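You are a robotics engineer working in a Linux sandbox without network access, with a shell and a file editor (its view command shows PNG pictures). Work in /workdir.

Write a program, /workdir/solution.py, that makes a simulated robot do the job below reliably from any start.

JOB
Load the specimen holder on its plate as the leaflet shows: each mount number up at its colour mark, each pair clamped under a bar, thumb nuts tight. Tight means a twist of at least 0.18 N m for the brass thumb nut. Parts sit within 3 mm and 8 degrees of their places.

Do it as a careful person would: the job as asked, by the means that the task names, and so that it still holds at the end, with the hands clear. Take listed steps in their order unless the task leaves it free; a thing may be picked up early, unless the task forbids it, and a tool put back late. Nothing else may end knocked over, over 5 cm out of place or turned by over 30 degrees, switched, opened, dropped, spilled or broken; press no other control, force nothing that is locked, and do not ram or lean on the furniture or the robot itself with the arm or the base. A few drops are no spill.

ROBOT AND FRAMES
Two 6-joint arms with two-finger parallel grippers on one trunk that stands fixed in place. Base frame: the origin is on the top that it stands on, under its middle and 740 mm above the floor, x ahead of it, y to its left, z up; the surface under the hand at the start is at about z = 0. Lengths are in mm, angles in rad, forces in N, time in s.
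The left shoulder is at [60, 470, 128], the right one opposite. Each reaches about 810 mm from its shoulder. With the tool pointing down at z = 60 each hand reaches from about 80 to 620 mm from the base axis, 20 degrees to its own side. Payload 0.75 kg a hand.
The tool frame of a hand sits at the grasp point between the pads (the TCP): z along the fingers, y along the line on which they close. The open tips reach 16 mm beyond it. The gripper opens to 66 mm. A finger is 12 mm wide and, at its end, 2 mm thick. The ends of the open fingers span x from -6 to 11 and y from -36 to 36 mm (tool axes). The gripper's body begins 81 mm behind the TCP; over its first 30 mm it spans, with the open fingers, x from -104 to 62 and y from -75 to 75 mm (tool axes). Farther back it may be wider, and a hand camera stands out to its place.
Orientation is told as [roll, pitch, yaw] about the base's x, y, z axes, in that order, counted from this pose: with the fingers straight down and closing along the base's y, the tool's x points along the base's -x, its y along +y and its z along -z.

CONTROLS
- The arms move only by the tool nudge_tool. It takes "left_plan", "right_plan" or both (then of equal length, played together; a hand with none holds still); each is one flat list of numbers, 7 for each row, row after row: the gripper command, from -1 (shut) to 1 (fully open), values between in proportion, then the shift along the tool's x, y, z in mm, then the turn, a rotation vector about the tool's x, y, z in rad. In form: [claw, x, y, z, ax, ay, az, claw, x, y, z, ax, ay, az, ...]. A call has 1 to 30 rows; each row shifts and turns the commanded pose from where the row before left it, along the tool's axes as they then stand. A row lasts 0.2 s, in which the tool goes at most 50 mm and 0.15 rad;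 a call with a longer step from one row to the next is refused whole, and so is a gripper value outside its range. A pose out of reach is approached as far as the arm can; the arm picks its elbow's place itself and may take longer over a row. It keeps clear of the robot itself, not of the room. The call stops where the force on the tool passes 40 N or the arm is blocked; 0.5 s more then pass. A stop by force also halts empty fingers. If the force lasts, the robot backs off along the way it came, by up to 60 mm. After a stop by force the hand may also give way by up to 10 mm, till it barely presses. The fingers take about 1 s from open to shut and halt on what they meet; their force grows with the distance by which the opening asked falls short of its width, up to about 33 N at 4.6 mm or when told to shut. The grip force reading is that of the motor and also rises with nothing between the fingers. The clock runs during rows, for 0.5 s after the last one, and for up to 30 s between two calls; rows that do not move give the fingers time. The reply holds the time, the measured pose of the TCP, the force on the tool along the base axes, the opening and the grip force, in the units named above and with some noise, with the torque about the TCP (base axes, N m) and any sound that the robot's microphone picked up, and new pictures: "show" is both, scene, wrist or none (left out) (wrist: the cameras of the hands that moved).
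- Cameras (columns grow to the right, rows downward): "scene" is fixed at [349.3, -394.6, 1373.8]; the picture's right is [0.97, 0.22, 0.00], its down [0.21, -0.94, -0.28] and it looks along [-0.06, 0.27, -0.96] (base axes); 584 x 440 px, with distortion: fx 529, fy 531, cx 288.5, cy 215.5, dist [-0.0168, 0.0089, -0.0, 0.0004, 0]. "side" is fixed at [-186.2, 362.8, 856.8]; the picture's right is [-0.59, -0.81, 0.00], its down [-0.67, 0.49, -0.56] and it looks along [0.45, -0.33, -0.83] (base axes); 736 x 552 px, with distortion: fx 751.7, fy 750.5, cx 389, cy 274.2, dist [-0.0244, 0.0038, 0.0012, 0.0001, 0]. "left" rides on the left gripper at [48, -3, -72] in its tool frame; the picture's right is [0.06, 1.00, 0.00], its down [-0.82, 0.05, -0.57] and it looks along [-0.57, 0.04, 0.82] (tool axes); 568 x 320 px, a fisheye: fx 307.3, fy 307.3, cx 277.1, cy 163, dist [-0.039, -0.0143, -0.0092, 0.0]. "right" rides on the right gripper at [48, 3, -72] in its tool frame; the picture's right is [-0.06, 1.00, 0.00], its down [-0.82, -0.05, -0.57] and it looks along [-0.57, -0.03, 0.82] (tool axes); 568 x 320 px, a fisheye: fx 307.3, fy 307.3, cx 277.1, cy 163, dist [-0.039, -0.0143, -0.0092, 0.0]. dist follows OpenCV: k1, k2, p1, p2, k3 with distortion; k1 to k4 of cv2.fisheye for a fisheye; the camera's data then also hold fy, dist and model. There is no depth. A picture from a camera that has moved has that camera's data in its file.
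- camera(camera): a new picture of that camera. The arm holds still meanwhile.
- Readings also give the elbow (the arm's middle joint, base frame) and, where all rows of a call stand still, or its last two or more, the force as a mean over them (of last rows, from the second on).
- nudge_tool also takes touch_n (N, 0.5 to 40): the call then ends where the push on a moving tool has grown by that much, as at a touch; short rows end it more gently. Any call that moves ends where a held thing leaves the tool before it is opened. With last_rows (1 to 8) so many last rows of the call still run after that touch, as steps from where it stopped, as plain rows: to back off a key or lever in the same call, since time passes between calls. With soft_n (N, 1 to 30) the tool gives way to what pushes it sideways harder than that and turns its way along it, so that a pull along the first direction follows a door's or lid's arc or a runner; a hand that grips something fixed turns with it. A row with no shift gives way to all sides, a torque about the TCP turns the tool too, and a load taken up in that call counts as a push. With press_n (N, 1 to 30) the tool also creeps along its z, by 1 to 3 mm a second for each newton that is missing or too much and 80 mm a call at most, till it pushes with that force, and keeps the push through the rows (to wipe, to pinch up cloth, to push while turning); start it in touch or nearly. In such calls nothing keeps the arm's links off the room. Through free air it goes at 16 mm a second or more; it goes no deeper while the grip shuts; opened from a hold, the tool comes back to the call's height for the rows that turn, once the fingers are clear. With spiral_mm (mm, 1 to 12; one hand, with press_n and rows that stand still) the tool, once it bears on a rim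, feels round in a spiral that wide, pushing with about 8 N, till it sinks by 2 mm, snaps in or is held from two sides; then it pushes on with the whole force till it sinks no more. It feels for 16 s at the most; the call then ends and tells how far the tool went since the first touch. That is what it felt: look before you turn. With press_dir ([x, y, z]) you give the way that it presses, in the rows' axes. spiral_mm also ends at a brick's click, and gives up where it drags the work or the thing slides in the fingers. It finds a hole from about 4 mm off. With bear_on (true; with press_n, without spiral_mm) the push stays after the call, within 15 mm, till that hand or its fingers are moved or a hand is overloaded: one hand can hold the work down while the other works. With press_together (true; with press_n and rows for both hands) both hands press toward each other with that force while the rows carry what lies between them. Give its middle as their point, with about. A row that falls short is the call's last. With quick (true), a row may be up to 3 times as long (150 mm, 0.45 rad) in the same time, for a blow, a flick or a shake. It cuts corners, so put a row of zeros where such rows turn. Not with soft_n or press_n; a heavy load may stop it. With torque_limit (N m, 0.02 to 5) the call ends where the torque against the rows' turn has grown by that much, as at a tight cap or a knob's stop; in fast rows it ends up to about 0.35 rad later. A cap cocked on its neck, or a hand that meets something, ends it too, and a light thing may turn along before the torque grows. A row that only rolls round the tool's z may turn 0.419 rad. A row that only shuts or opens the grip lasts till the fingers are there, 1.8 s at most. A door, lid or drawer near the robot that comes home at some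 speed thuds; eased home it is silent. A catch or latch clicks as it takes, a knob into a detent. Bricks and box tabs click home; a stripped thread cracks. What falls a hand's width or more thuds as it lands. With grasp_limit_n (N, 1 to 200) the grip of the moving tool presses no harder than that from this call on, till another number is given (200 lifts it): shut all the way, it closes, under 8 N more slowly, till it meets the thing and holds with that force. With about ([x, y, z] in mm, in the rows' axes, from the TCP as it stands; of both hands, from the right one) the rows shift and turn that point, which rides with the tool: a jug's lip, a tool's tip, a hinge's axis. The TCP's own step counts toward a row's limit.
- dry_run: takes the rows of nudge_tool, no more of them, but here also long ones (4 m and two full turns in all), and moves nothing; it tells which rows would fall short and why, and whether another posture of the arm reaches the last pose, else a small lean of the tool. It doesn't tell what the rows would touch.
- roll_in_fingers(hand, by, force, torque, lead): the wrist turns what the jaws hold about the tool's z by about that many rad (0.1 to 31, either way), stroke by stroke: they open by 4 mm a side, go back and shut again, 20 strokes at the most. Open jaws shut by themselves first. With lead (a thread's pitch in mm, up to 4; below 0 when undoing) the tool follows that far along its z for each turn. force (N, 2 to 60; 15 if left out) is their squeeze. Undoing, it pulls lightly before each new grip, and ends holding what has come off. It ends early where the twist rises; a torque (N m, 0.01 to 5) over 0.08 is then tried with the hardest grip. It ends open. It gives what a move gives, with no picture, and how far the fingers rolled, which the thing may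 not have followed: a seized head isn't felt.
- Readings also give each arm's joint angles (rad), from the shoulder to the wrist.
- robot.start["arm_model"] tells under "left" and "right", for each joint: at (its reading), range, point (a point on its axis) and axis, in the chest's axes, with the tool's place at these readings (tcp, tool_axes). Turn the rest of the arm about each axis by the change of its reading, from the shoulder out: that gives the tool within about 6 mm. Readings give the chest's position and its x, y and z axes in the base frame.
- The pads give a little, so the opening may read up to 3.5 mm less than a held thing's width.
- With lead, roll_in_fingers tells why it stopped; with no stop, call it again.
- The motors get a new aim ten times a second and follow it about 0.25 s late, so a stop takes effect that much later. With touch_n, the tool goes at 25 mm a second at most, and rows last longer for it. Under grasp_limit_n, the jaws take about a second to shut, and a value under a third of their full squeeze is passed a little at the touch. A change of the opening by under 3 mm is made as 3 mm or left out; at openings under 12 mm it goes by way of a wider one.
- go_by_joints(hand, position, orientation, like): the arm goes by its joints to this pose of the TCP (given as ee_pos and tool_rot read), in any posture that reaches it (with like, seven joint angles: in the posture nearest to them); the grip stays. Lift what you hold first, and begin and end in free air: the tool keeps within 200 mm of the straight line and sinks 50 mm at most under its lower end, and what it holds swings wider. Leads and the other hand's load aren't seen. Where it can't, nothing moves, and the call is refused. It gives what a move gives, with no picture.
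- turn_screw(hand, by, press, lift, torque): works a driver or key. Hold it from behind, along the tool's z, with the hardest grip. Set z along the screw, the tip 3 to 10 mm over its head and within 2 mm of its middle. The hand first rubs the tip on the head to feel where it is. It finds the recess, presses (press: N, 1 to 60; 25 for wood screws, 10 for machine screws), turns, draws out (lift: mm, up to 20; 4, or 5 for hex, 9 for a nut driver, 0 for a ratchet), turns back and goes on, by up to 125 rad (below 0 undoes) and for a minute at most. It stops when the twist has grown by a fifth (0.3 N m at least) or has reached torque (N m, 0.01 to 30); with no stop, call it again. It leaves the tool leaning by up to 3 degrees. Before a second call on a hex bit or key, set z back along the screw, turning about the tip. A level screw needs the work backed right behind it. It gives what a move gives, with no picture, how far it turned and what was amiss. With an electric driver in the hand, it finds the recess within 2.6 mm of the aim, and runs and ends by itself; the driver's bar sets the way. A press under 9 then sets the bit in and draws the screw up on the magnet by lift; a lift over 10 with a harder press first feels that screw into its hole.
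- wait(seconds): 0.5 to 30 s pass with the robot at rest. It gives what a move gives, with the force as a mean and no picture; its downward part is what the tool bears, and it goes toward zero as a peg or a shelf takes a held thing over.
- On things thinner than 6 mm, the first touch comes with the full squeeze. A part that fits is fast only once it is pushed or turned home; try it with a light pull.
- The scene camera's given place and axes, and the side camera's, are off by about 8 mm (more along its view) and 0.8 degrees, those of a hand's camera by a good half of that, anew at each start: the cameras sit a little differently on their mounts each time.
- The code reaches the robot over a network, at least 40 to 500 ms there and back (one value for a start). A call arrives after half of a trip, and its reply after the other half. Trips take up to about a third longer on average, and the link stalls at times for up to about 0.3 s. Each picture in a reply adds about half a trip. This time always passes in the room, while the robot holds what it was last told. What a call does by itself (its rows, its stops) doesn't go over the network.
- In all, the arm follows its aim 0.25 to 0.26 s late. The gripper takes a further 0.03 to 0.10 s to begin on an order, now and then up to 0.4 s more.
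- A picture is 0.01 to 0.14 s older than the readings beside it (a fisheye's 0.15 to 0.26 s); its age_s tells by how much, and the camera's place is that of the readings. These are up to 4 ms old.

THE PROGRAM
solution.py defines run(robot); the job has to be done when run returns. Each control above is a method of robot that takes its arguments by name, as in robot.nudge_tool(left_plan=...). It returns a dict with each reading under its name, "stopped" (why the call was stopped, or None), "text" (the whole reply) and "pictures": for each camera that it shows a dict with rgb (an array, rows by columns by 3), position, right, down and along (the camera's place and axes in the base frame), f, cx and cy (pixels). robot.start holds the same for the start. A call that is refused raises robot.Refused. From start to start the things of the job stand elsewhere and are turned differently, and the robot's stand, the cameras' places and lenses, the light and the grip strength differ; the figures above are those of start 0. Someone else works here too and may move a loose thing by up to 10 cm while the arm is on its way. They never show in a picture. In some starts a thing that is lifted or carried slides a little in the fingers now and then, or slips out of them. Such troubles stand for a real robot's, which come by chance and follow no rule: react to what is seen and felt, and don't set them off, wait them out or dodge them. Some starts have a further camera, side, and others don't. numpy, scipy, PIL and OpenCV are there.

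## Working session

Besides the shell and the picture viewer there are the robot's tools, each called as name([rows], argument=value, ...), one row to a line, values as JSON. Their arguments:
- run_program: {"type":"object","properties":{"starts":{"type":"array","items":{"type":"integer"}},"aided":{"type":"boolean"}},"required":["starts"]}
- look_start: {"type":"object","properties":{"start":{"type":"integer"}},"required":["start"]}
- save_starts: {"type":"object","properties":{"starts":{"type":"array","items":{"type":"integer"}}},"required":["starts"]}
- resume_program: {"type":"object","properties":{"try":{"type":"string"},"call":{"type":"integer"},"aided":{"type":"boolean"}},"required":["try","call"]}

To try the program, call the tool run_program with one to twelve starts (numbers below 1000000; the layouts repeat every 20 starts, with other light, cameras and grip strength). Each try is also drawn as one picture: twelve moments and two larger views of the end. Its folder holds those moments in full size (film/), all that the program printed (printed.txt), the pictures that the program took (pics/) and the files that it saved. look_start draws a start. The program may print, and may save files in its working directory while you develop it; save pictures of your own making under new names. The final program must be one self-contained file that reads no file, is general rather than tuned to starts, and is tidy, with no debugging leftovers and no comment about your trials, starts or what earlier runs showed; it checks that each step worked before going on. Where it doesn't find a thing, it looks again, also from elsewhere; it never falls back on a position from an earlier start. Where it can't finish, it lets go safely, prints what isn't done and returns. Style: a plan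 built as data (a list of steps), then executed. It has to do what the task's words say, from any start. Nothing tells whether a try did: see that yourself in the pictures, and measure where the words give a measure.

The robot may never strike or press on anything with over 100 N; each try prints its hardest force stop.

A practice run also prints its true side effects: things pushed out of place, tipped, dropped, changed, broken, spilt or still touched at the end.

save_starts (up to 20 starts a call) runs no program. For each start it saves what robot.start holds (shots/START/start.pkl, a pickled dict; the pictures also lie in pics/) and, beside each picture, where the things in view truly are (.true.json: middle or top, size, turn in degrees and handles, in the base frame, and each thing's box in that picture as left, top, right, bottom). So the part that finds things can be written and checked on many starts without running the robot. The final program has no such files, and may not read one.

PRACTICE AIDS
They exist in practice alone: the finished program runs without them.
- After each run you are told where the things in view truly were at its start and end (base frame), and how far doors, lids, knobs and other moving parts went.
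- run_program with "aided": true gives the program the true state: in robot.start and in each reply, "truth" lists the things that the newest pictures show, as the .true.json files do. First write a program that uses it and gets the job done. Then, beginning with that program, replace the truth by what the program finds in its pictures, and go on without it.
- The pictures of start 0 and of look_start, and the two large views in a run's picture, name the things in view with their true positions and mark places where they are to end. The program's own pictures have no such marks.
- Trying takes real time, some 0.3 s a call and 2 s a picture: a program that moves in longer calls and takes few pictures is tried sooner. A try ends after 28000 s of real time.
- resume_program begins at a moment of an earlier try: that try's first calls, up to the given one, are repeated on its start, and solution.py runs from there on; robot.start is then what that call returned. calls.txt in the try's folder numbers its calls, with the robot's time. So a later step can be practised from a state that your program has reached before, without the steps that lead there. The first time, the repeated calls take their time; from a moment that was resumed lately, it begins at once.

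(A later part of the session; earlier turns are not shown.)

```bash
cd /workdir && cat src/e_station.py
```

```text
# ---------------------------------------------------------------- the station

SIDES = {'left': 1, 'right': -1}
BENCH = Thing('bench', Shape([box(2000, 2000, -100, 0)]), np.eye(4))
UNSEEN = Thing('unseen', Shape([box(2000, 2000, -100, BOARD_TOP + 22)]
                               + [box(2000, 1000, -100, 62, (0, side * 1415)) for side in (-1, 1)]), np.eye(4))

# Looks over an arm's own half of the board, from which it also learns its errors:
# x, y toward its own side, height, yaw toward its own side, lean (mm, degrees).
LESSONS = [(-30, 60, 190, 0, 0), (-30, 60, 160, -85, 0), (-60, 60, 110, -40, -18), (-40, 55, 130, 60, 15),
           (0, 200, 150, 90, 0), (0, 300, 150, 90, 0), (0, 390, 150, 90, 0), (-30, 330, 120, -20, -12)]


def gaze(p, height, yaw, lean=0.0, angle=24 * DEG):
    """The tool pose from which the hand's camera sees p, `height` beyond the grasp point, between the fingers."""
    return hand_pose(p, yaw, lean) @ pose(((72 + height) * np.tan(angle) - 48, 0, -height))


def find_board(picture):
    """Where the robot's base stands in the work's frame, by a fixed camera's picture, or None."""
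    given = given_pose(picture)
    view = View(picture, shifted(given, -320 * X))
    wide = itertools.product((-60, 60), range(-240, 241, 120), range(-12, 13, 3))
    search_camera(view, [BOARD], [lambda T, s=s: flat((s[0], s[1], 0), s[2] * DEG) @ T for s in wide], 44)
    close = itertools.product((-30, 0, 30), (-1.5, 0, 1.5))
    search_camera(view, [BOARD], [lambda T, s=s: flat(Z * s[0], s[1] * DEG) @ T for s in close], 10)
    match = locate_camera(view, [BOARD], [], spread(60, 3))
    if match.hits < 200:
        return None
    board = given @ inv(view.T)
    return inv(flat(board[:3, 3] * (1, 1, 0), yaw_of(board)))


def search_hand_camera(view, things, wide):
    """Finds a hand camera's pose from far off."""
    rolled = lambda shift, roll: lambda T: shifted(T, shift) @ flat((0, 0, 0), roll * DEG)
    places = (-25, 0, 25) if wide else (0,)
    search_camera(view, things, [rolled((x, y, z), roll) for x in places for y in places
                                 for z in (-16, 0, 16) for roll in range(-8, 9, 2)], 44)
    search_camera(view, things, [rolled((x, y, z), roll) for x in (-8, 0, 8) for y in (-8, 0, 8)
                                 for z in (-7, 0, 7) for roll in (-1.2, 0, 1.2)], 20)
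    return locate_camera(view, things, [], spread(15, 5), (8, 6, 5, 4, 4))


class Station:
    """The arms, and what is known of the things on the bench."""

    def __init__(self, robot):
        self.robot, self.arms = robot, {side: Arm(robot, side) for side in SIDES}
        self.loose, self.placed, self.wood = [], [], {}
        self.held = self.hold = None  # the part in a hand and its pose in the tool's frame
        self.busy = set(SIDES)

    # -- getting about

    def obstacles(self):
        mast = Thing('mast', Shape([cylinder(65, 0, 1500)]), self.arms['left'].base)
        return [BENCH, BOARD, RACKS, LEAFLET, mast] + self.placed + self.loose

    def room(self, P, without=None):
        """How near the points come to each obstacle."""
        return np.array([t.distance(P).min() for t in self.obstacles() if t is not without])

    def travel(self, arm, goal):
        """Takes the hand up, across and down to the goal, no higher than the things on the way ask for."""
        if self.busy - {arm.side}:
            self.park(self.arms[(self.busy - {arm.side}).pop()])
        self.busy.add(arm.side)
        self.cross(arm, goal)

    def cross(self, arm, goal):
        start, P = arm.tool, hand_points(max(arm.grip, arm.opening))
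        if self.held:
            P = np.vstack([P, apply(self.hold, self.held.shape.points)])
        for height in range(50, 300, 8):
            ends = [shifted(T, Z * max(0, height - T[2, 3])) for T in (start, goal)]
            swept = np.vstack([apply(arm.tool_at(q), P) for q in arm.path(ends[1:], 18, ends[0])])
            if min(self.room(swept).min(), UNSEEN.distance(swept).min()) > 9:
                break
        else:
            raise Trouble(f'the {arm.side} hand finds no free way')
        joints = arm.path(ends[:1], 14) + arm.path(ends[1:], 35, ends[0]) + arm.path([goal], 14, ends[1])
        arm.drive(joints, min(0.5 + np.linalg.norm(gap(goal, start)[:3]) / 200, 1))

    def park(self, arm):
        self.cross(arm, arm.base @ hand_pose((80, 270 * SIDES[arm.side], 220)))
        self.busy.discard(arm.side)

    def visit(self, arm, T):
        """Takes the empty hand to a pose to look from, if it can be there."""
        P = apply(T, hand_points(OPEN))
        if arm.joints_for(T) is None or min(self.room(P).min(), UNSEEN.distance(P).min()) < 15:
            return False
        arm.grip = OPEN
        self.travel(arm, T)
        return True

    # -- looking

    def look(self, arm):
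        """Takes a picture with a hand and brings all that it shows up to date."""
        view, others = arm.picture(), self.placed + self.loose
        if self.held:
            self.sight_held(arm, view)
            others = others + [self.held]
        if len(arm.sightings) < 3:
            match = search_hand_camera(view, [BOARD], wide=not arm.sightings)
        else:
            match = locate_camera(view, [BOARD], others, spread(2.5, 0.6), (7, 5, 4))
        predicted = arm.tool @ arm.mount
        log('  look', arm.side, match.hits, round(match.share, 2), gap(view.T, predicted)[:3], gap(view.T, predicted)[3:] / DEG)  #dev
        if match.share > 0.6 and match.hits > (40 if len(arm.sightings) >= 3 else 70):
            arm.learn(view, match)
        view.T = arm.tool @ arm.mount
        if self.held:
            self.held.T = arm.tool @ self.hold
        wood = wood_colour(view, others)
        view.wood = self.wood[arm.side] = self.wood.get(arm.side) if wood is None else wood
        if len(arm.sightings) >= 3 and view.wood is not None:
            self.track(view)
            self.detect(view)
        return view

    def others(self, thing=None):
        return [t for t in self.placed + self.loose + [self.held] if t and t is not thing]

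    def supports(self):
        return [BOARD] + self.placed

    def track(self, view):
        """Refits the loose parts that are well in view, and forgets those that are no longer there."""
        for thing in list(self.loose):
            others = self.others(thing)
            if np.linalg.norm(thing.p - view.eye) < 260 and exposure(view, thing, others) > 0.75:
                fitted = rested(view, thing, self.supports(), others)
                if is_real(view, fitted, others, 0.08):
                    thing.T, thing.score = fitted.T, fitted.score
                else:
                    log('   forget', thing.kind, thing.colour, thing.p, round(fitted.score, 2))  #dev
                    self.loose.remove(thing)

    def detect(self, view):
        """Looks for parts of the sorts of which not all are surely known."""
        for sort, count in STOCK.items():
            if sum((t.kind, t.colour) == sort and (t.score > 0.7 or t not in self.loose) for t in self.others()) >= count:
                continue
            for pixel in blobs(view, *sort, [LEAFLET] + self.others()):
                if not any(t.hides(view.onto(pixel, 0)[None], view.eye, 0)[0] for t in self.others()):
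                    thing = recognise(view, *sort, pixel, self.supports(), self.others())
                    if thing:
                        log('   found', *sort, thing.p, round(tilt_of(thing.T) / DEG), round(thing.score, 2))  #dev
                        self.loose.append(thing)
            known = [t for t in self.others() if (t.kind, t.colour) == sort]
            for thing in sorted(known, key=lambda t: (t in self.loose, -t.score))[count:]:
                self.loose.remove(thing)

    def sight_held(self, arm, view):
        """Measures how the held part sits between the fingers."""
        expected = arm.tool @ self.hold
        fits = []
        for slip in (0, 1):
            trust = spread(np.array([0.8, 0.5, 0.4 + 3 * slip]), np.array([1, 1.5 + 5 * slip, 1.5]), arm.tool[:3, :3])
            thing = self.held.at(expected)
            if slip:
                thing.T = slid(view, thing, view.slide(edges_in(view, [thing]), 24)[1])
            thing.score = align(view, thing, [], trust, expected).quality - 0.06 * slip
            fits.append(thing)
        best = max(fits, key=lambda t: t.score)
        log('   loose', gap(inv(arm.tool) @ fits[1].T, self.hold)[:3], gap(inv(arm.tool) @ fits[1].T, self.hold)[3:] / DEG, true_gap(self.held.at(expected), arm.tool))  #dev
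        log('   held', [round(t.score, 2) for t in fits], gap(inv(arm.tool) @ best.T, self.hold)[:3], gap(inv(arm.tool) @ best.T, self.hold)[3:] / DEG, 'at', (inv(arm.tool) @ best.T)[:3, 3])  #dev
        if best.score > 0.5:
            self.hold = inv(arm.tool) @ best.T
        self.held.T = arm.tool @ self.hold

    def get_bearings(self):
        """Finds the board, and lets each arm look over its half of it."""
        base = None
        for picture in (self.robot.start['pictures'].get(name) for name in ('scene', 'side')):
            base = find_board(picture) if base is None and picture else base
        if base is None:
            raise Trouble('the work board is not to be seen')
        for arm in self.arms.values():
            arm.base = arm.rough_base = base
        for side, arm in self.arms.items():
            for x, y, height, yaw, lean in LESSONS:
                if self.visit(arm, gaze((x, y * SIDES[side], 20), height, yaw * SIDES[side] * DEG, lean * DEG)):
                    if len(arm.finger_sightings) < 2:
                        arm.sight_fingers()
                    self.look(arm)
            if len(arm.sightings) < 4 or not arm.finger_sightings:
                raise Trouble(f'the {side} hand cannot get its bearings')

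    def find(self, sort):
        """The known loose parts of a sort; if there is none, the hands look for one."""
        known = lambda: [t for t in self.loose if (t.kind, t.colour) == sort]
        for side, x, y, yaw in [(s, 0, y, yaw) for yaw in (90, 0, -90) for s in ('right', 'left') for y in (390, 300, 200, 80)]:
            if known():
                return known()
            if self.visit(self.arms[side], gaze((x, y * SIDES[side], 20), 140, yaw * SIDES[side] * DEG)):
                self.look(self.arms[side])
        raise Trouble('none is to be seen')
```

```bash
cd /workdir && cat src/f_job.py; cat devhead.py
```

```text
# ---------------------------------------------------------------- handling

@dataclass(frozen=True)
class Handling:
    width: float  # between the pads
    grip: float  # how far over its origin it is gripped
    foot: float  # how far under its origin it ends
    entry: float  # how far it slides into its seat
    grips: int  # degrees between the ways to grip it
    turns: int  # degrees between the ways it fits its seat
    leans: tuple = (0, -12, 12, -20, 20)  # of the fingers against its axis, as it goes in


HANDLING = {'disc': Handling(24, 24.5, 0, 16, 15, 360), 'mount': Handling(30, 6.5, 11, 9, 15, 15),
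            'bar': Handling(16, 1.5, 5, 17, 180, 180), 'nut': Handling(26, 2, 7.5, 7, 15, 15, (0,))}
PAD = np.array([0.5, 0, 11.5])  # the spot between the pads that comes to the gripped spot
HOVER = 32
SWING = 2.8  # how far the wrist rolls either way to turn a nut
PITCH = 1.0
SEATED, TIGHT = 0.08, 0.18  # twists of a nut, N m


@dataclass(frozen=True)
class Step:
    """A part and its seat, on the board (the disc) or on the disc (all others)."""
    name: str
    sort: tuple
    seat: np.ndarray


PLAN = [Step('disc onto the pins', ('disc', 'steel'), pose(Z * PLATE_TOP))]
PLAN += [Step(f'{c} mount {i + 1} into its pocket', ('mount', c), pose(p + Z * (LEDGE + 11)))
         for c in MARKS for i, p in enumerate(POCKETS[c])]
PLAN += [Step(f'bar over the {c} pair', ('bar', 'black'), flat(p + Z * (LEDGE + 27), MARKS[c] + np.pi / 2))
         for c, p in STUDS.items()]
PLAN += [Step(f'nut tight on the {c} pair', ('nut', 'brass'), pose(p + Z * (LEDGE + 39.5))) for c, p in STUDS.items()]


class Job(Station):

    # -- choosing how to move a part

    def strain(self, arm, T, opening, without, spare=0, wrist=0.0):
        """How awkward it is for the hand to take or leave a part at this pose; infinite if it cannot.

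        With spare, room is kept for the part to sit in the fingers a little other than planned.
        """
        stretch = max(arm.stretch(T), arm.stretch(shifted(T, Z * 45)))
        if T[2, 2] > -0.6 or stretch > 0.99 - 0.015 * spare:
            return np.inf
        P = apply(T, hand_points(opening))
        room = self.room(P, without)
        q = arm.joints_for(T, 0.99) if room.min() > 1.2 * spare - 0.2 else None
        if q is None:
            return np.inf
        overhang = np.sum((np.abs(P[:, 1]) > BOARD_HALF[1] + 10) & (P[:, 2] < 65))
        return (np.sum(np.maximum(0, 7 - room) ** 2) + 2 * (arm.links.roll_sense * q[5] - wrist) ** 2
                + 30 * (1 + T[2, 2]) + 0.1 * overhang + 800 * max(0, stretch - 0.94))

    def grasps(self, arm, part):
        """The ways for an arm to take a part, the best first: strain, tool pose in the part's frame, lean to its axis."""
        how, ways = HANDLING[part.kind], []
        for lean in how.leans if tilt_of(part.T) < 9 * DEG else range(-130, 131, 10):
            for turn in range(0, 360, how.grips):
                grasp = hand_pose(Z * how.grip, turn * DEG, lean * DEG) @ pose(-PAD)
                T = part.T @ grasp
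                if abs(T[2, 1]) < 0.35:
                    strain = self.strain(arm, T, how.width + 12, part, 1) + 100 * T[2, 1] ** 2 + 3 * abs(lean)
                    ways += [(strain, grasp, lean)] * bool(strain < np.inf)
        return sorted(ways, key=lambda way: way[0])

    def placing(self, arm, part, hold, seat, period, tips=(0,), **terms):
        """The least strain of leaving a part at a seat, and the part's pose for it in the seat's frame.

        It may be turned by any multiple of the period, and tipped about the closing line by one of the given angles.
        """
        best, foot = (np.inf, None), HANDLING[part.kind].foot
        for tip in tips:
            tipped = part.at(pose(R=rot(hold[1, :3] * tip * DEG)))
            tipped.T[2, 3] = -foot - tipped.points[:, 2].min()
            for turn in range(0, 360, period):
                offset = flat((0, 0, 0), turn * DEG) @ tipped.T
                strain = self.strain(arm, seat @ offset @ inv(hold), HANDLING[part.kind].width + 8, part, **terms) + 3 * abs(tip)
                best = min(best, (strain, offset), key=lambda b: b[0])
        return best

    def free_spots(self, part):
        """Places on the board to leave a part for the while, the nearest first."""
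        spots = [flat((x, y, BOARD_TOP + HANDLING[part.kind].foot), np.pi / 2)
                 for x in (-111, -65, -20, 25, 70) for y in range(-360, 81, 20) if x < -100 or y < -120]
        things = [t for t in self.loose if t is not part]
        spots = [T for T in spots if float_height(part.at(T), self.supports()) > -1
                 and all(t.distance(part.at(T).points).min() > 22 for t in things)]
        return sorted(spots, key=lambda T: np.linalg.norm(T[:3, 3] - part.p))

    def choose(self, parts, seat):
        """The part, arm and grasp to go on with, and a spot on the way if the part cannot go straight to its seat."""
        how = HANDLING[parts[0].kind]
        ways = []
        for part, arm in itertools.product(parts, self.arms.values()):
            grasps = self.grasps(arm, part)
            if how.turns == how.grips == 15:  # round: its turn in the hand does not matter at the seat
                grasps = {lean: (strain, grasp, lean) for strain, grasp, lean in reversed(grasps)}.values()
            extra = 100 * max(0, 0.7 - part.score) + 5 * (arm.side not in self.busy)
            ways += [(strain + extra, part, arm, grasp, lean) for strain, grasp, lean in grasps]
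        ways.sort(key=lambda way: way[0])
        best, direct = np.inf, None
        for strain, part, arm, grasp, lean in ways:
            if strain < best and abs(lean) <= max(how.leans):
                strain += self.placing(arm, part, inv(grasp), seat, how.turns, spare=1)[0]
                if strain < best:
                    best, direct = strain, (part, arm, grasp, None)
        if direct:
            return direct
        plain = inv(hand_pose(Z * how.grip) @ pose(-PAD))
        finishers = [arm for arm in self.arms.values() if self.placing(arm, parts[0], plain, seat, min(how.turns, how.grips), spare=1)[0] < np.inf]
        for _, part, arm, grasp, lean in ways:
            for spot in self.free_spots(part):
                if (any(other.stretch(shifted(hand_pose(spot[:3, 3]), Z * 60)) < 0.965 for other in finishers)
                        and self.placing(arm, part, inv(grasp), spot, how.grips, self.tips(lean), spare=1)[0] < np.inf):
                    return part, arm, grasp, spot
        raise Trouble('no hand can move it')

    @staticmethod
    def tips(lean):
        return range(-20, 21, 5) if abs(lean) > 20 else (0,)

    # -- taking and leaving

    def pick(self, arm, part, grasp):
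        """Takes a part, unless a close look shows it other than it seemed."""
        how, seemed = HANDLING[part.kind], part.T
        arm.grip = how.width + 12
        self.travel(arm, part.T @ grasp @ pose((10, 0, -HOVER)))
        view = self.look(arm)
        if part in self.loose and part.score < 0.8:
            better = recognise(view, part.kind, part.colour, view.pixels(part.p), self.supports(), self.others(part))
            if better and better.score > part.score + 0.04:
                self.loose[self.loose.index(part)] = better
        change, T = gap(part.T, seemed), part.T @ grasp
        log(' pick', part.kind, part.colour, part.p, round(part.score, 2), 'change', change[:3], change[3:] / DEG, truth(part))  #dev
        if (part not in self.loose or np.linalg.norm(change[:3]) > 8 or np.linalg.norm(change[3:]) > 10 * DEG
                or self.strain(arm, T, arm.grip, part) == np.inf):
            return False
        arm.move(T @ pose(-Z * 18), T @ pose(-Z * 4), pace=10)
        arm.settle(T, 1.3)
        log('   at', gap(T, arm.tool)[:3])  #dev
        arm.set_grip(0)
        log('   gripped', arm.opening, arm.reply[arm.side + '_grasp_force'])  #dev
        self.loose.remove(part)
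        if not -5 < arm.opening - how.width < 2:
            raise Trouble('the fingers did not close on it')
        self.held, self.hold = part, inv(arm.tool) @ part.T
        self.hold[1, 3] -= apply(self.hold, Z * how.grip)[1]
        return True

    def carry(self, arm, T):
        """Takes the held part to a pose and looks from there."""
        self.travel(arm, T @ inv(self.hold))
        self.check_grip(arm)
        return self.look(arm)

    def check_grip(self, arm):
        if arm.opening < HANDLING[self.held.kind].width - 6:
            raise Trouble('it slipped out of the fingers')

    def let_go(self, arm):
        """Opens the fingers as far as there is room, and draws the hand back."""
        part, width = self.held, HANDLING[self.held.kind].width
        part.T, self.held = arm.tool @ self.hold, None
        roomy = self.room(apply(arm.tool, hand_points(width + 12))).min() > 1.5
        arm.set_grip(width + (12 if roomy else 7))
        arm.move(arm.tool @ pose(-Z * HOVER), pace=8)
        return part

    def set_down(self, arm, spot):
        """Leaves the held part upright at a free spot."""
        part, how = self.held, HANDLING[self.held.kind]
        for attempt in range(2):
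            lean = np.arccos(-self.hold[2, 2]) / DEG
            offset = self.placing(arm, part, self.hold, spot, how.grips, self.tips(lean))[1]
            if offset is None:
                raise Trouble('there is no room to put it down')
            if attempt == 0:
                self.carry(arm, shifted(spot @ offset, Z * 26))
        if any(t.distance(part.at(spot).points).min() < 8 for t in self.loose):
            raise Trouble('something is in the way')
        T = spot @ offset @ inv(self.hold)
        arm.move(shifted(T, Z * 5), pace=10)
        arm.move(shifted(T, -Z * 1), pace=3, trust=0)
        log(' set down', gap(T, arm.tool)[:3])  #dev
        self.loose.append(self.let_go(arm))
        part.T = pose(spot[:3, 3], levelled(part.T)[:3, :3])
        self.look(arm)

    def fetch(self, step):
        """Gets a part for this step into a hand that can put it in its seat."""
        for leg in range(8):
            part, arm, grasp, spot = self.choose(self.find(step.sort), self.host().T @ step.seat)
            log('choose', arm.side, part.p, round(tilt_of(part.T) / DEG), None if spot is None else spot[:3, 3])  #dev
            if self.pick(arm, part, grasp):
                if spot is None:
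                    return arm
                self.set_down(arm, spot)
        raise Trouble('it cannot be got hold of')

    # -- putting parts in

    def host(self):
        """What the next part goes onto."""
        return self.placed[0] if self.placed else BOARD

    def sight_host(self, view):
        """The pose of what the next part goes onto, as this view shows it."""
        seen = self.host().at(self.host().T)
        match = align(view, seen, self.others(self.host()), spread(1.5, np.array([0.4, 0.4, 1])))
        log('   host', match.hits, round(match.share, 2), gap(seen.T, self.host().T)[:3], gap(seen.T, self.host().T)[3:] / DEG)  #dev
        return seen.T if match.share > 0.5 and match.hits > 40 else self.host().T

    def line_up(self, arm, step):
        """Brings the held part close over its seat, and tells where that is."""
        part, how = self.held, HANDLING[self.held.kind]
        seat = self.host().T @ step.seat
        offset = self.placing(arm, part, self.hold, seat, how.turns, wrist=-SWING * (part.kind == 'nut'))[1]
        if offset is None:
            raise Trouble('the hand has no room at its seat')
        above = max(how.entry + 12, PLATE_TOP + STUD_TOP + 10 + how.foot - seat[2, 3] if self.placed else 0)
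        view = self.carry(arm, shifted(seat @ offset, Z * above))
        for attempt in range(3):
            goal = self.sight_host(view) @ step.seat @ offset
            if np.linalg.norm(self.miss(arm, goal)[:2]) < 3 and self.miss(arm, goal)[2] < how.entry + 15:
                break
            arm.settle(shifted(goal, Z * self.miss(arm, goal)[2]) @ inv(self.hold), 2.5)
            arm.move(shifted(goal, Z * (how.entry + 11)) @ inv(self.hold), pace=10)
            view = self.look(arm)
        return goal

    def miss(self, arm, goal):
        return gap(arm.tool @ self.hold, goal)

    def lower(self, arm, goal, height, trust=0.0):
        """Takes the held part to that height over the goal, and tells by how much it stays higher."""
        arm.move(shifted(goal, Z * height) @ inv(self.hold), pace=5, trust=trust)
        log('   lower', height, self.miss(arm, goal)[:3], self.miss(arm, goal)[3:] / DEG, arm.reply[arm.side + '_ft_force'])  #dev
        return self.miss(arm, goal)[2] - height

    def approach(self, arm, goal):
        """Lowers the held part to just over the mouth of its seat, in steps that each correct the one before."""
        entry = HANDLING[self.held.kind].entry
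        for height in (8, 5.5, 3.5, 2.5, 2):
            self.lower(arm, goal, entry + height, 0.5)
            if height < 4 and np.linalg.norm(self.miss(arm, goal)[:2]) < 0.8:
                break

    def slide_in(self, arm, goal):
        """Slides the held part into its seat, with a wiggle where it catches, and tells if it got home."""
        entry = HANDLING[self.held.kind].entry
        for height in (entry - 5, -4):
            lag = self.lower(arm, goal, height)
            for radius in (2, 3.5, 5):
                if lag < (3 if height > 0 else 5.5):
                    break
                arm.wiggle(radius)
                lag = self.miss(arm, goal)[2] - height
                log('   wiggled', radius, self.miss(arm, goal)[:3], arm.reply[arm.side + '_ft_force'])  #dev
            if lag > (3.5 if height > 0 else 6.5):
                return False
        return True

    def start_thread(self, arm, goal):
        """Sets the held nut on its stud and turns it, and tells if the thread drew it down."""
        self.lower(arm, goal, HANDLING['nut'].entry - 2.5)
        before = self.miss(arm, goal)[2]
        arm.roll(SWING)
        miss = self.miss(arm, goal)
        log('   first', before, miss[:3], arm.reply[arm.side + '_ft_force'], arm.twist, truth(self.held))  #dev
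        if before - miss[2] > 0.5 and np.linalg.norm(miss[:2]) < 2.5:
            return True
        arm.roll(-SWING)
        return False

    def regrip(self, arm, nut):
        """Lets go of a nut on its stud, winds the wrist back and takes the nut again."""
        how = HANDLING['nut']
        arm.set_grip(how.width + 9)
        arm.roll(-SWING)
        T = hand_pose(nut + Z * (how.grip + PAD[2]), yaw_of(arm.tool) + np.pi)
        arm.move(T)
        arm.settle(T, 1.3)
        log('   regrip', gap(arm.tool, T)[:3])  #dev
        arm.set_grip(0)

    def screw_down(self, arm, goal, height):
        """Turns a nut from that height on, stroke by stroke, till the pads slip on it; tells the twist it took."""
        free = [0.03]
        for _ in range(12):
            self.regrip(arm, goal[:3, 3] + Z * max(height, 0))
            twists = [0.0]
            while arm.wrist < SWING - 0.1:
                step = 2 * SWING if height > 2 else 0.1 if twists[-1] > SEATED else 0.35
                arm.roll(min(arm.wrist + step, SWING))
                twists.append(arm.twist - np.median(free))
                free += [arm.twist] if twists[-1] < SEATED else []
                if sum(t > SEATED for t in twists) > 6 or max(twists) > max(TIGHT, twists[-1]) + 0.05:
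                    log('   tight', np.array(twists), np.median(free), truth(self.held), arm.opening, arm.reply[arm.side + '_grasp_force'])  #dev
                    return max(twists)
            height -= PITCH * SWING / np.pi
            log('   stroke', round(height, 1), np.array(twists), arm.reply[arm.side + '_ft_force'], truth(self.held))  #dev
        raise Trouble('it turns on and on')

    def put_in(self, arm, step):
        how = HANDLING[self.held.kind]
        for attempt in range(4):
            goal = self.line_up(arm, step)
            self.approach(arm, goal)
            if self.start_thread(arm, goal) if self.held.kind == 'nut' else self.slide_in(arm, goal):
                break
            arm.move(shifted(arm.tool, Z * (how.entry + 14 - self.miss(arm, goal)[2])), pace=8)
        else:
            raise Trouble('it does not go into its seat')
        if self.held.kind == 'nut':
            self.screw_down(arm, goal, 5.0)
        part = self.let_go(arm)
        part.T = goal
        self.placed.append(part)
        view = self.look(arm)
        seen = part.at(goal)
        match = align(view, seen, self.others(part), spread(np.array([2, 2, 2]), np.array([2, 2, 5])))
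        log(' placed', step.name, match.hits, round(match.quality, 2), gap(seen.T, goal)[:3], gap(seen.T, goal)[3:] / DEG, truth(part))  #dev
        if part.kind == 'disc':
            part.T = flat((*seen.p[:2], PLATE_TOP), yaw_of(seen.T))

    def recover(self):
        """Frees the hands after trouble."""
        for side in self.busy:
            arm = self.arms[side]
            if self.held:
                arm.set_grip(HANDLING[self.held.kind].width + 10)
                self.held = None
            arm.move(shifted(arm.tool, Z * 40), pace=10)

    def run(self):
        self.get_bearings()
        for step in PLAN[len(self.placed):]:
            log('STEP', step.name); mark(self)  #dev
            for attempt in range(3):
                try:
                    self.put_in(self.fetch(step), step)
                    break
                except Trouble as trouble:
                    print(f'{step.name}: {trouble}')
                    log('TROUBLE', trouble, self.held and (self.held.kind, (self.arms[min(self.busy)].tool @ self.hold)[:3, 3], truth(self.held.at(self.arms[min(self.busy)].tool @ self.hold))))  #dev
                    self.recover()
            else:
                return
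        for arm in self.arms.values():
            self.park(arm)


def run(robot):
    Job(robot).run()


# ================================================================ development harness
import os, sys, pickle, time, traceback, copy
sys.path.insert(0, '/workdir')
from rec import Recorder
np.set_printoptions(precision=2, suppress=True, linewidth=250, legacy='1.25')
DEV = {}
def log(*a):
    if 'f' in DEV: print('[%d %.0f]' % (DEV['R'].n, next((l[2]['clock'] for l in DEV['R'].log[::-1] if l[2].get('clock')), 0)), *a, file=DEV['f'], flush=True)
    elif DEV.get('echo'): print(*a)
def truth(part):
    R = DEV.get('R'); T = R and R.truth
    if not T: return ''
    y0 = {1: 65, 16: 65, 13: 15}.get(int(os.getcwd().split('start')[-1].split('_')[0]) % 20, -35)
    key = {'mount': part.colour + ' bolt', 'bar': 'clamp bar'}.get(part.kind, part.kind)
    c = [(np.array(t['centre']) - (320, y0, 0), t['yaw'], t['tilt']) for t in T if key in t['name']]
    return ('true', *min(c, key=lambda t: np.linalg.norm(t[0][:2] - part.p[:2]))) if c else 'no truth'
def true_gap(part, tool):
    t = truth(part)
    return ('true-hold', (t[1] - part.p) @ tool[:3, :3], t[3]) if isinstance(t, tuple) else ''
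def freeze(x):
    if isinstance(x, Thing): return ('THING', x.kind, x.colour, x.T.copy(), x.score, {k: v for k, v in x.__dict__.items() if k not in ('kind', 'colour', 'T', 'score', 'shape')})
    if isinstance(x, list): return [freeze(t) for t in x]
    return copy.copy(x)
def thaw(x):
    if isinstance(x, tuple) and x and isinstance(x[0], str) and x[0] == 'THING':
        t = Thing(x[1], SHAPES[x[1]], x[3], x[2], x[4]); t.__dict__.update(x[5]); return t
    if isinstance(x, list): return [thaw(t) for t in x]
    return x
def snapshot(job):
    arms = {s: {k: freeze(v) for k, v in a.__dict__.items() if k not in ('robot', 'links', 'reply')} for s, a in job.arms.items()}
    return dict(arms=arms, job={k: freeze(v) for k, v in job.__dict__.items() if k not in ('robot', 'arms')})
def restore(job, snap):
    for s, d in snap['arms'].items(): job.arms[s].__dict__.update({k: thaw(v) for k, v in d.items()})
    job.__dict__.update({k: thaw(v) for k, v in snap['job'].items()})
def mark(job):
    if 'f' in DEV: DEV.setdefault('snaps', {})[DEV['R'].n] = snapshot(job); log('MARK')
real_look = Station.look
def dev_look(self, arm, *a, **k):
    before = snapshot(self) if 'f' in DEV else None
    view = real_look(self, arm, *a, **k)
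    if 'f' in DEV:
        copy = lambda ts: [(t.kind, t.colour, t.T.copy(), t.score) for t in ts if t]
        DEV.setdefault('looks', {})[DEV['R'].n] = dict(side=arm.side, T=view.T, tool=arm.tool, q=arm.q, opening=arm.opening, wood=view.wood,
            loose=copy(self.loose), placed=copy(self.placed), held=copy([self.held]), sighted=arm.sightings[-1][1] if arm.sightings else None, before=before, after=snapshot(self))
    return view
Station.look = dev_look
def run(robot):
    DEV['R'] = R = Recorder(robot); DEV['f'] = open('out.txt', 'w')
    try:
        if robot.start.get('clock', 1) > 0:
            old, n = open('/workdir/resume.txt').read().split()
            R.start = pickle.load(open(f'/workdir/runs/{old}/log.pkl', 'rb'))[0][2]; R.log[0] = ('start', {}, R.start); R.n = int(n)
            job = Job(R); restore(job, pickle.load(open(f'/workdir/runs/{old}/snaps.pkl', 'rb'))[int(n)]); Job.get_bearings = lambda s: None
        else:
            job = Job(R)
        job.run()
    except Exception:
        log(traceback.format_exc()); print(traceback.format_exc()[-400:])
    finally:
        R.save(); pickle.dump(DEV.get('looks'), open('looks.pkl', 'wb')); pickle.dump(DEV.get('snaps'), open('snaps.pkl', 'wb')); log('END cpu', round(time.process_time()))
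```

```bash
cd /workdir && cat dv.py lg.sh pics.py u1.py u12.py rec.py; ls exp runs | head -80
```

```text
"""Rebuilds the view and known things of a recorded look."""
from u1 import *
from rec import fill
import functools
@functools.cache
def load(run): return pickle.load(open(f'runs/{run}/log.pkl','rb')),pickle.load(open(f'runs/{run}/looks.pkl','rb'))
def mk(ts):
    return [Thing(k,SHAPES[k],T,c,s) for k,c,T,s in ts]
def get(run,n):
    log,looks=load(run); n=max(k for k in looks if k<=n); L=looks[n]
    r=fill('runs/'+run,next(r for _,_,r in log[1:] if r.get('n')==n))
    v=View(r['pictures'][L['side']],L['T']); v.wood=L['wood']; v.L=L; v.n=n
    for s in(-1,1): v.cover(apply(L['tool'],finger_outline(s,L['opening'])))
    return v,mk(L['loose']),mk(L['placed']),mk(L['held'])
def before(run,n):
    looks=load(run)[1]; L=looks[max(k for k in looks if k<n)]; return mk(L['loose']),mk(L['placed'])
def logs(v,P):
    r,g,b=np.moveaxis(np.log(v.sample(v.pixels(P[None]))[0]+0.003)-v.wood,-1,0); return np.c_[r-g,b-g,(r+g+b)/3]
def truths(run,n):
    log=load(run)[0]; y0={1:65,16:65,13:15}.get(int(run.split('start')[-1].split('_')[0])%20,-35)
    r=next(r for _,_,r in log[1:] if r.get('n')==n)
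    return [(t['name'],np.array(t['centre'])-(320,y0,0),t['yaw'],t['tilt']) for t in r.get('truth',[]) if 'yaw' in t]
class Fake:
    def __init__(s,start): s.start=start
def job_at(run,n,key=None):
    job=Job(Fake(load(run)[0][0][2]))
    if key: looks=load(run)[1]; restore(job,looks[max(k for k in looks if k<=n)][key])
    else: restore(job,pickle.load(open(f'runs/{run}/snaps.pkl','rb'))[n])
    DEV['echo']=True
    return job
#!/bin/bash
# lg.sh RUN FROM TO : log lines between two call numbers
awk -v a=$2 -v b=$3 '{n=substr($1,2)+0; if ($1 !~ /^\[/ || (n>=a && n<=b)) print}' runs/$1/out.txt | grep '^\[' | cut -c1-${4:-170} | sed 's/array//g; s/  */ /g'
import sys, cv2
from rec import files
from mont import montage
run='runs/'+sys.argv[1]; F=files(run); ims=[]
for n in map(int,sys.argv[3:]):
    n=max(k for k in F if k<=n); i=cv2.imread(F[n]); cv2.putText(i,str(n),(3,14),0,.5,(0,255,255),1); ims.append(i)
montage(ims,int(sys.argv[2]),'v/m.png')
from sol import *
import pickle, time, json, glob
from mont import montage
np.set_printoptions(precision=2,suppress=True,linewidth=200)
def draw(v,E,s=1,im=None,col=(0,255,255)):
    if im is None: im=cv2.resize(v.rgb[...,::-1],None,fx=s,fy=s,interpolation=cv2.INTER_CUBIC)
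    for u in v.pixels(E[:,:3]): cv2.circle(im,(int((u[0]+.5)*s*4-2),int((u[1]+.5)*s*4-2)),3,col,-1,cv2.LINE_AA,2)
    return im
def given(p): return from_axes(p['position'],[p['right'],p['down'],p['along']])
if __name__=='__main__':
  ims=[]
  for i in range(20):
    s=pickle.load(open(f'shots/{i}/start.pkl','rb'))
    for cam in('scene','side'):
        p=s['pictures'][cam]; t=time.time()
        G=given(p); v=View(p,shifted(G,[-320,0,0]))
        search_camera(v,[BOARD],[lambda T,x=x,y=y,a=a:flat((x,y,0),a*DEG)@T for x in(-60,60) for y in range(-240,241,120) for a in range(-12,13,3)],44)
        search_camera(v,[BOARD],[lambda T,z=z,a=a:flat((0,0,z),a*DEG)@T for z in(-30,0,30) for a in (-1.5,0,1.5)],10)
        m=locate_camera(v,[BOARD],[],spread(60,3))
        B=G@inv(v.T)
        print(i,cam,m.hits,m.tried,B[:3,3],rotvec(B[:3,:3])/DEG,round(time.time()-t,2))
        if cam=='scene' and i<6: ims.append(draw(v,edges_in(v,[BOARD])))
  montage(ims,3,'v/m.png')
from u9 import *
import sys
def crop(v,p,txt,th=None,r=32):
    d=np.linalg.norm(p-v.eye); u=v.pixels(p); s=100/(r*307/d)
    im=cv2.warpAffine(v.rgb[...,::-1],np.array([[s,0,100-s*u[0]],[0,s,100-s*u[1]]]),(200,200),flags=cv2.INTER_CUBIC); cv2.putText(im,txt,(2,12),0,.4,(0,255,255))
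    if th is not None:
        for w in (v.pixels(edges_in(v,[th])[:,:3])-u)*s+100: cv2.circle(im,(int(w[0]),int(w[1])),1,(255,255,0),-1)
    return im
if __name__=='__main__':
  VS=pickle.load(open('VS.pkl','rb')); bad=[]; st={}; t0=time.time()
  for v in VS[:156:int(sys.argv[1])]:
    v.wood=wood_colour(v,v.things)
    if v.wood is None: continue
    found=[t for t in v.things if t.kind=='disc' and exposure(v,t,[])<.8]; pre=list(found)
    for t in pre: t.got=1
    for kind,col in STOCK:
        if kind=='disc' and pre: continue
        for u in blobs(v,kind,col,[LEAFLET]+found):
            if any(f.hides(v.onto(u,0)[None],v.eye,0)[0] for f in found): continue
            th=recognise(v,kind,col,u,[BOARD],found)
            if th: found.append(th)
    for th in found:
        if th in pre: continue
        c=[t for t in v.things if t.kind==th.kind and t.colour in('',th.colour) and np.linalg.norm(t.p-th.p)<15]
        if not c: bad.append(crop(v,th.p,f'FP {th.kind} {th.colour} {th.score:.2f} {v.s}/{v.n}',th)); continue
        t=c[0]; t.got=1; e=np.r_[th.p-t.p,tilt_of(th.T)/DEG-t.tilt,th.score]; st.setdefault(th.kind+('T' if t.tilt else ''),[]).append(e)
        if np.linalg.norm(e[:3])>5 or abs(e[3])>12: bad.append(crop(v,th.p,f'{e[:4].round()} {th.score:.2f}',th,th.shape.radius*1.5))
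    for t in v.things:
        if not hasattr(t,'got') and exposure(v,t,[])>.85 and np.hypot(*(t.p-v.eye)[:2])<1.1*(v.eye[2]-26): bad.append(crop(v,t.p,f'MISS {t.kind} {v.s}/{v.n}',None,t.shape.radius*1.5))
    v.__dict__.pop('edge_maps',None)
  for k,e in st.items(): print(k,len(e),np.median(e,0),np.std(e,0),np.percentile(np.array(e)[:,4],[0,10,25]))
  print(len(bad),time.time()-t0)
  if bad: montage(bad[:32],8,'v/m.png')
"""Development: records or replays a robot."""
import pickle, time, os, numpy as np, cv2
class Recorder:
    def __init__(s,robot):
        s._r=robot; s.start=robot.start; s.Refused=robot.Refused; s.log=[('start',{},robot.start)]; s.truth=robot.start.get('truth'); s.n=0
    def __getattr__(s,name):
        f=getattr(s._r,name)
        def call(**k):
            try: r=f(**k)
            except s.Refused as e:
                print('REFUSED',name,e); s.log.append((name,k,{'refused':str(e)})); raise
            s.n+=1
            c=dict(r); c['pictures']={a:{x:y for x,y in p.items() if x!='rgb'} for a,p in r.get('pictures',{}).items()}; c['n']=s.n
            s.log.append((name,k,c))
            if r.get('truth'): s.truth=r['truth']
            if r.get('stopped') or 'out of reach' in r.get('text',''): print(f'  [{s.n}] {name} stopped:',r.get('stopped'),[x for x in r if 'reach' in x])
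            return r
        return call
    def save(s): pickle.dump(s.log,open('log.pkl','wb'))
class Refused(Exception): pass
class End(BaseException): pass
import glob, functools
@functools.cache
def files(run):
    log=pickle.load(open(run+'/log.pkl','rb'))
    F=sorted((f for f in glob.glob(run+'/pics/*.png') if '/000_' not in f),key=lambda f:int(os.path.basename(f).split('_')[0]))
    return dict(zip([r['n'] for n,k,r in log[1:] if r.get('pictures')],F))
def fill(run,r):
    for a,p in r.get('pictures',{}).items():
        if 'rgb' not in p: p['rgb']=cv2.imread(files(run)[r['n']])[...,::-1].copy()
    return r
class Replay:
    Refused=Refused
    def __init__(s,run):
        s.run=run; s.log=pickle.load(open(run+'/log.pkl','rb')); s.start=s.log[0][2]; s.i=0; s.n=0; s.truth=s.start.get('truth')
    def __getattr__(s,name):
        def call(**k):
            # pictures are matched in order; moves take the recorded readings up to the next picture
            if s.i+1>=len(s.log): raise End()
            n,kk,r=s.log[s.i+1]
            if name=='camera':
                while n!='camera':
                    s.i+=1
                    if s.i+1>=len(s.log): raise End()
                    n,kk,r=s.log[s.i+1]
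                if kk!=k: print('replay diverges',s.i,kk,k); raise End()
            elif n=='camera':
                j=s.i
                while s.log[j][0]=='camera': j-=1
                return s.log[j][2]
            s.i+=1; s.n=r.get('n',s.n)
            if 'refused' in r: raise Refused(r['refused'])
            if r.get('truth'): s.truth=r['truth']
            return fill(s.run,{**r,'pictures':{a:dict(p) for a,p in r.get('pictures',{}).items()}})
        return call
    def save(s): pass
exp:
b1.py
c_arm2.py
fa.py
fb.py
fc.py
fric.py
n1.py
n2.py
n3.py
n4.py
oa.py
one.py
one2.py
ta.py
trim.py

runs:
002_start0
003_start0
004_start0
004_start1
004_start7
005_start14
005_start15
005_start16
005_start3
006_start14
006_start3
007_start15
007_start16
007_start3
008_start0
008_start1
009_start0
009_start1
010_start0
010_start1
010_start3
011_start0
011_start1
012_start0
013_start0
013_start3
014_start0
015_start0
015_start1
016_start1
017_start1
018_start1
019_start0
019_start1
019_start10
019_start2
019_start4
019_start5
019_start6
019_start7
019_start8
019_start9
020_start2
021_start2
```

View /workdir/start0/pics/000_scene.png

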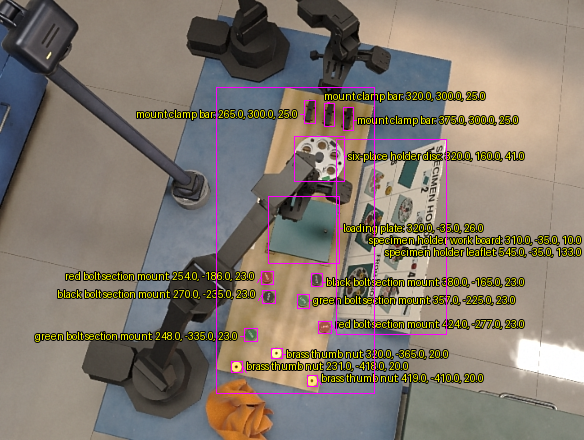

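```bash
cd /workdir && ls v | head -50; ls runs/020_start2 runs/020_start2/film; cat ortho.py
```

```text
leaf.png
m.png
m2.png
p.png
right0.png
scenes_a.png
scenes_b.png
side0.png
sides_a.png
runs/020_start2:
calls.txt
film
film.png
log.pkl
looks.pkl
out.txt
pics
printed.txt
solution.py

runs/020_start2/film:
00_0s.png
01_49s.png
02_79s.png
03_126s.png
04_184s.png
05_261s.png
06_326s.png
07_452s.png
08_628s.png
09_818s.png
10_910s.png
11_1022s.png
from dv import *
def ortho(v,x0,x1,y0,y1,z,s=4):
    x,y=np.meshgrid(np.arange(x1,x0,-1/s),np.arange(y1,y0,-1/s),indexing='ij')
    u=v.pixels(np.dstack([x,y,x*0+z])).astype(np.float32)
    im=cv2.remap(v.rgb[...,::-1].copy(),u,None,cv2.INTER_CUBIC)
    for X_ in range(int(np.ceil(x0/20))*20,x1,20):
        r=int((x1-X_)*s); cv2.line(im,(0,r),(8,r),(0,255,255)); cv2.putText(im,str(X_),(10,r+4),0,.35,(0,255,255))
        for Y_ in range(int(np.ceil(y0/20))*20,y1,20): cv2.circle(im,(int((y1-Y_)*s),r),1,(0,255,255),-1)
    for Y_ in range(int(np.ceil(y0/20))*20,y1,20):
        c=int((y1-Y_)*s); cv2.putText(im,str(Y_),(c-10,12),0,.35,(0,255,255))
    return im
if __name__=='__main__':
    a=ortho(get('015_start0',266)[0],-100,100,180,390,20)
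    b=ortho(get('015_start0',268)[0],-100,100,60,270,20)
    montage([a,b],2,'v/m.png')
```

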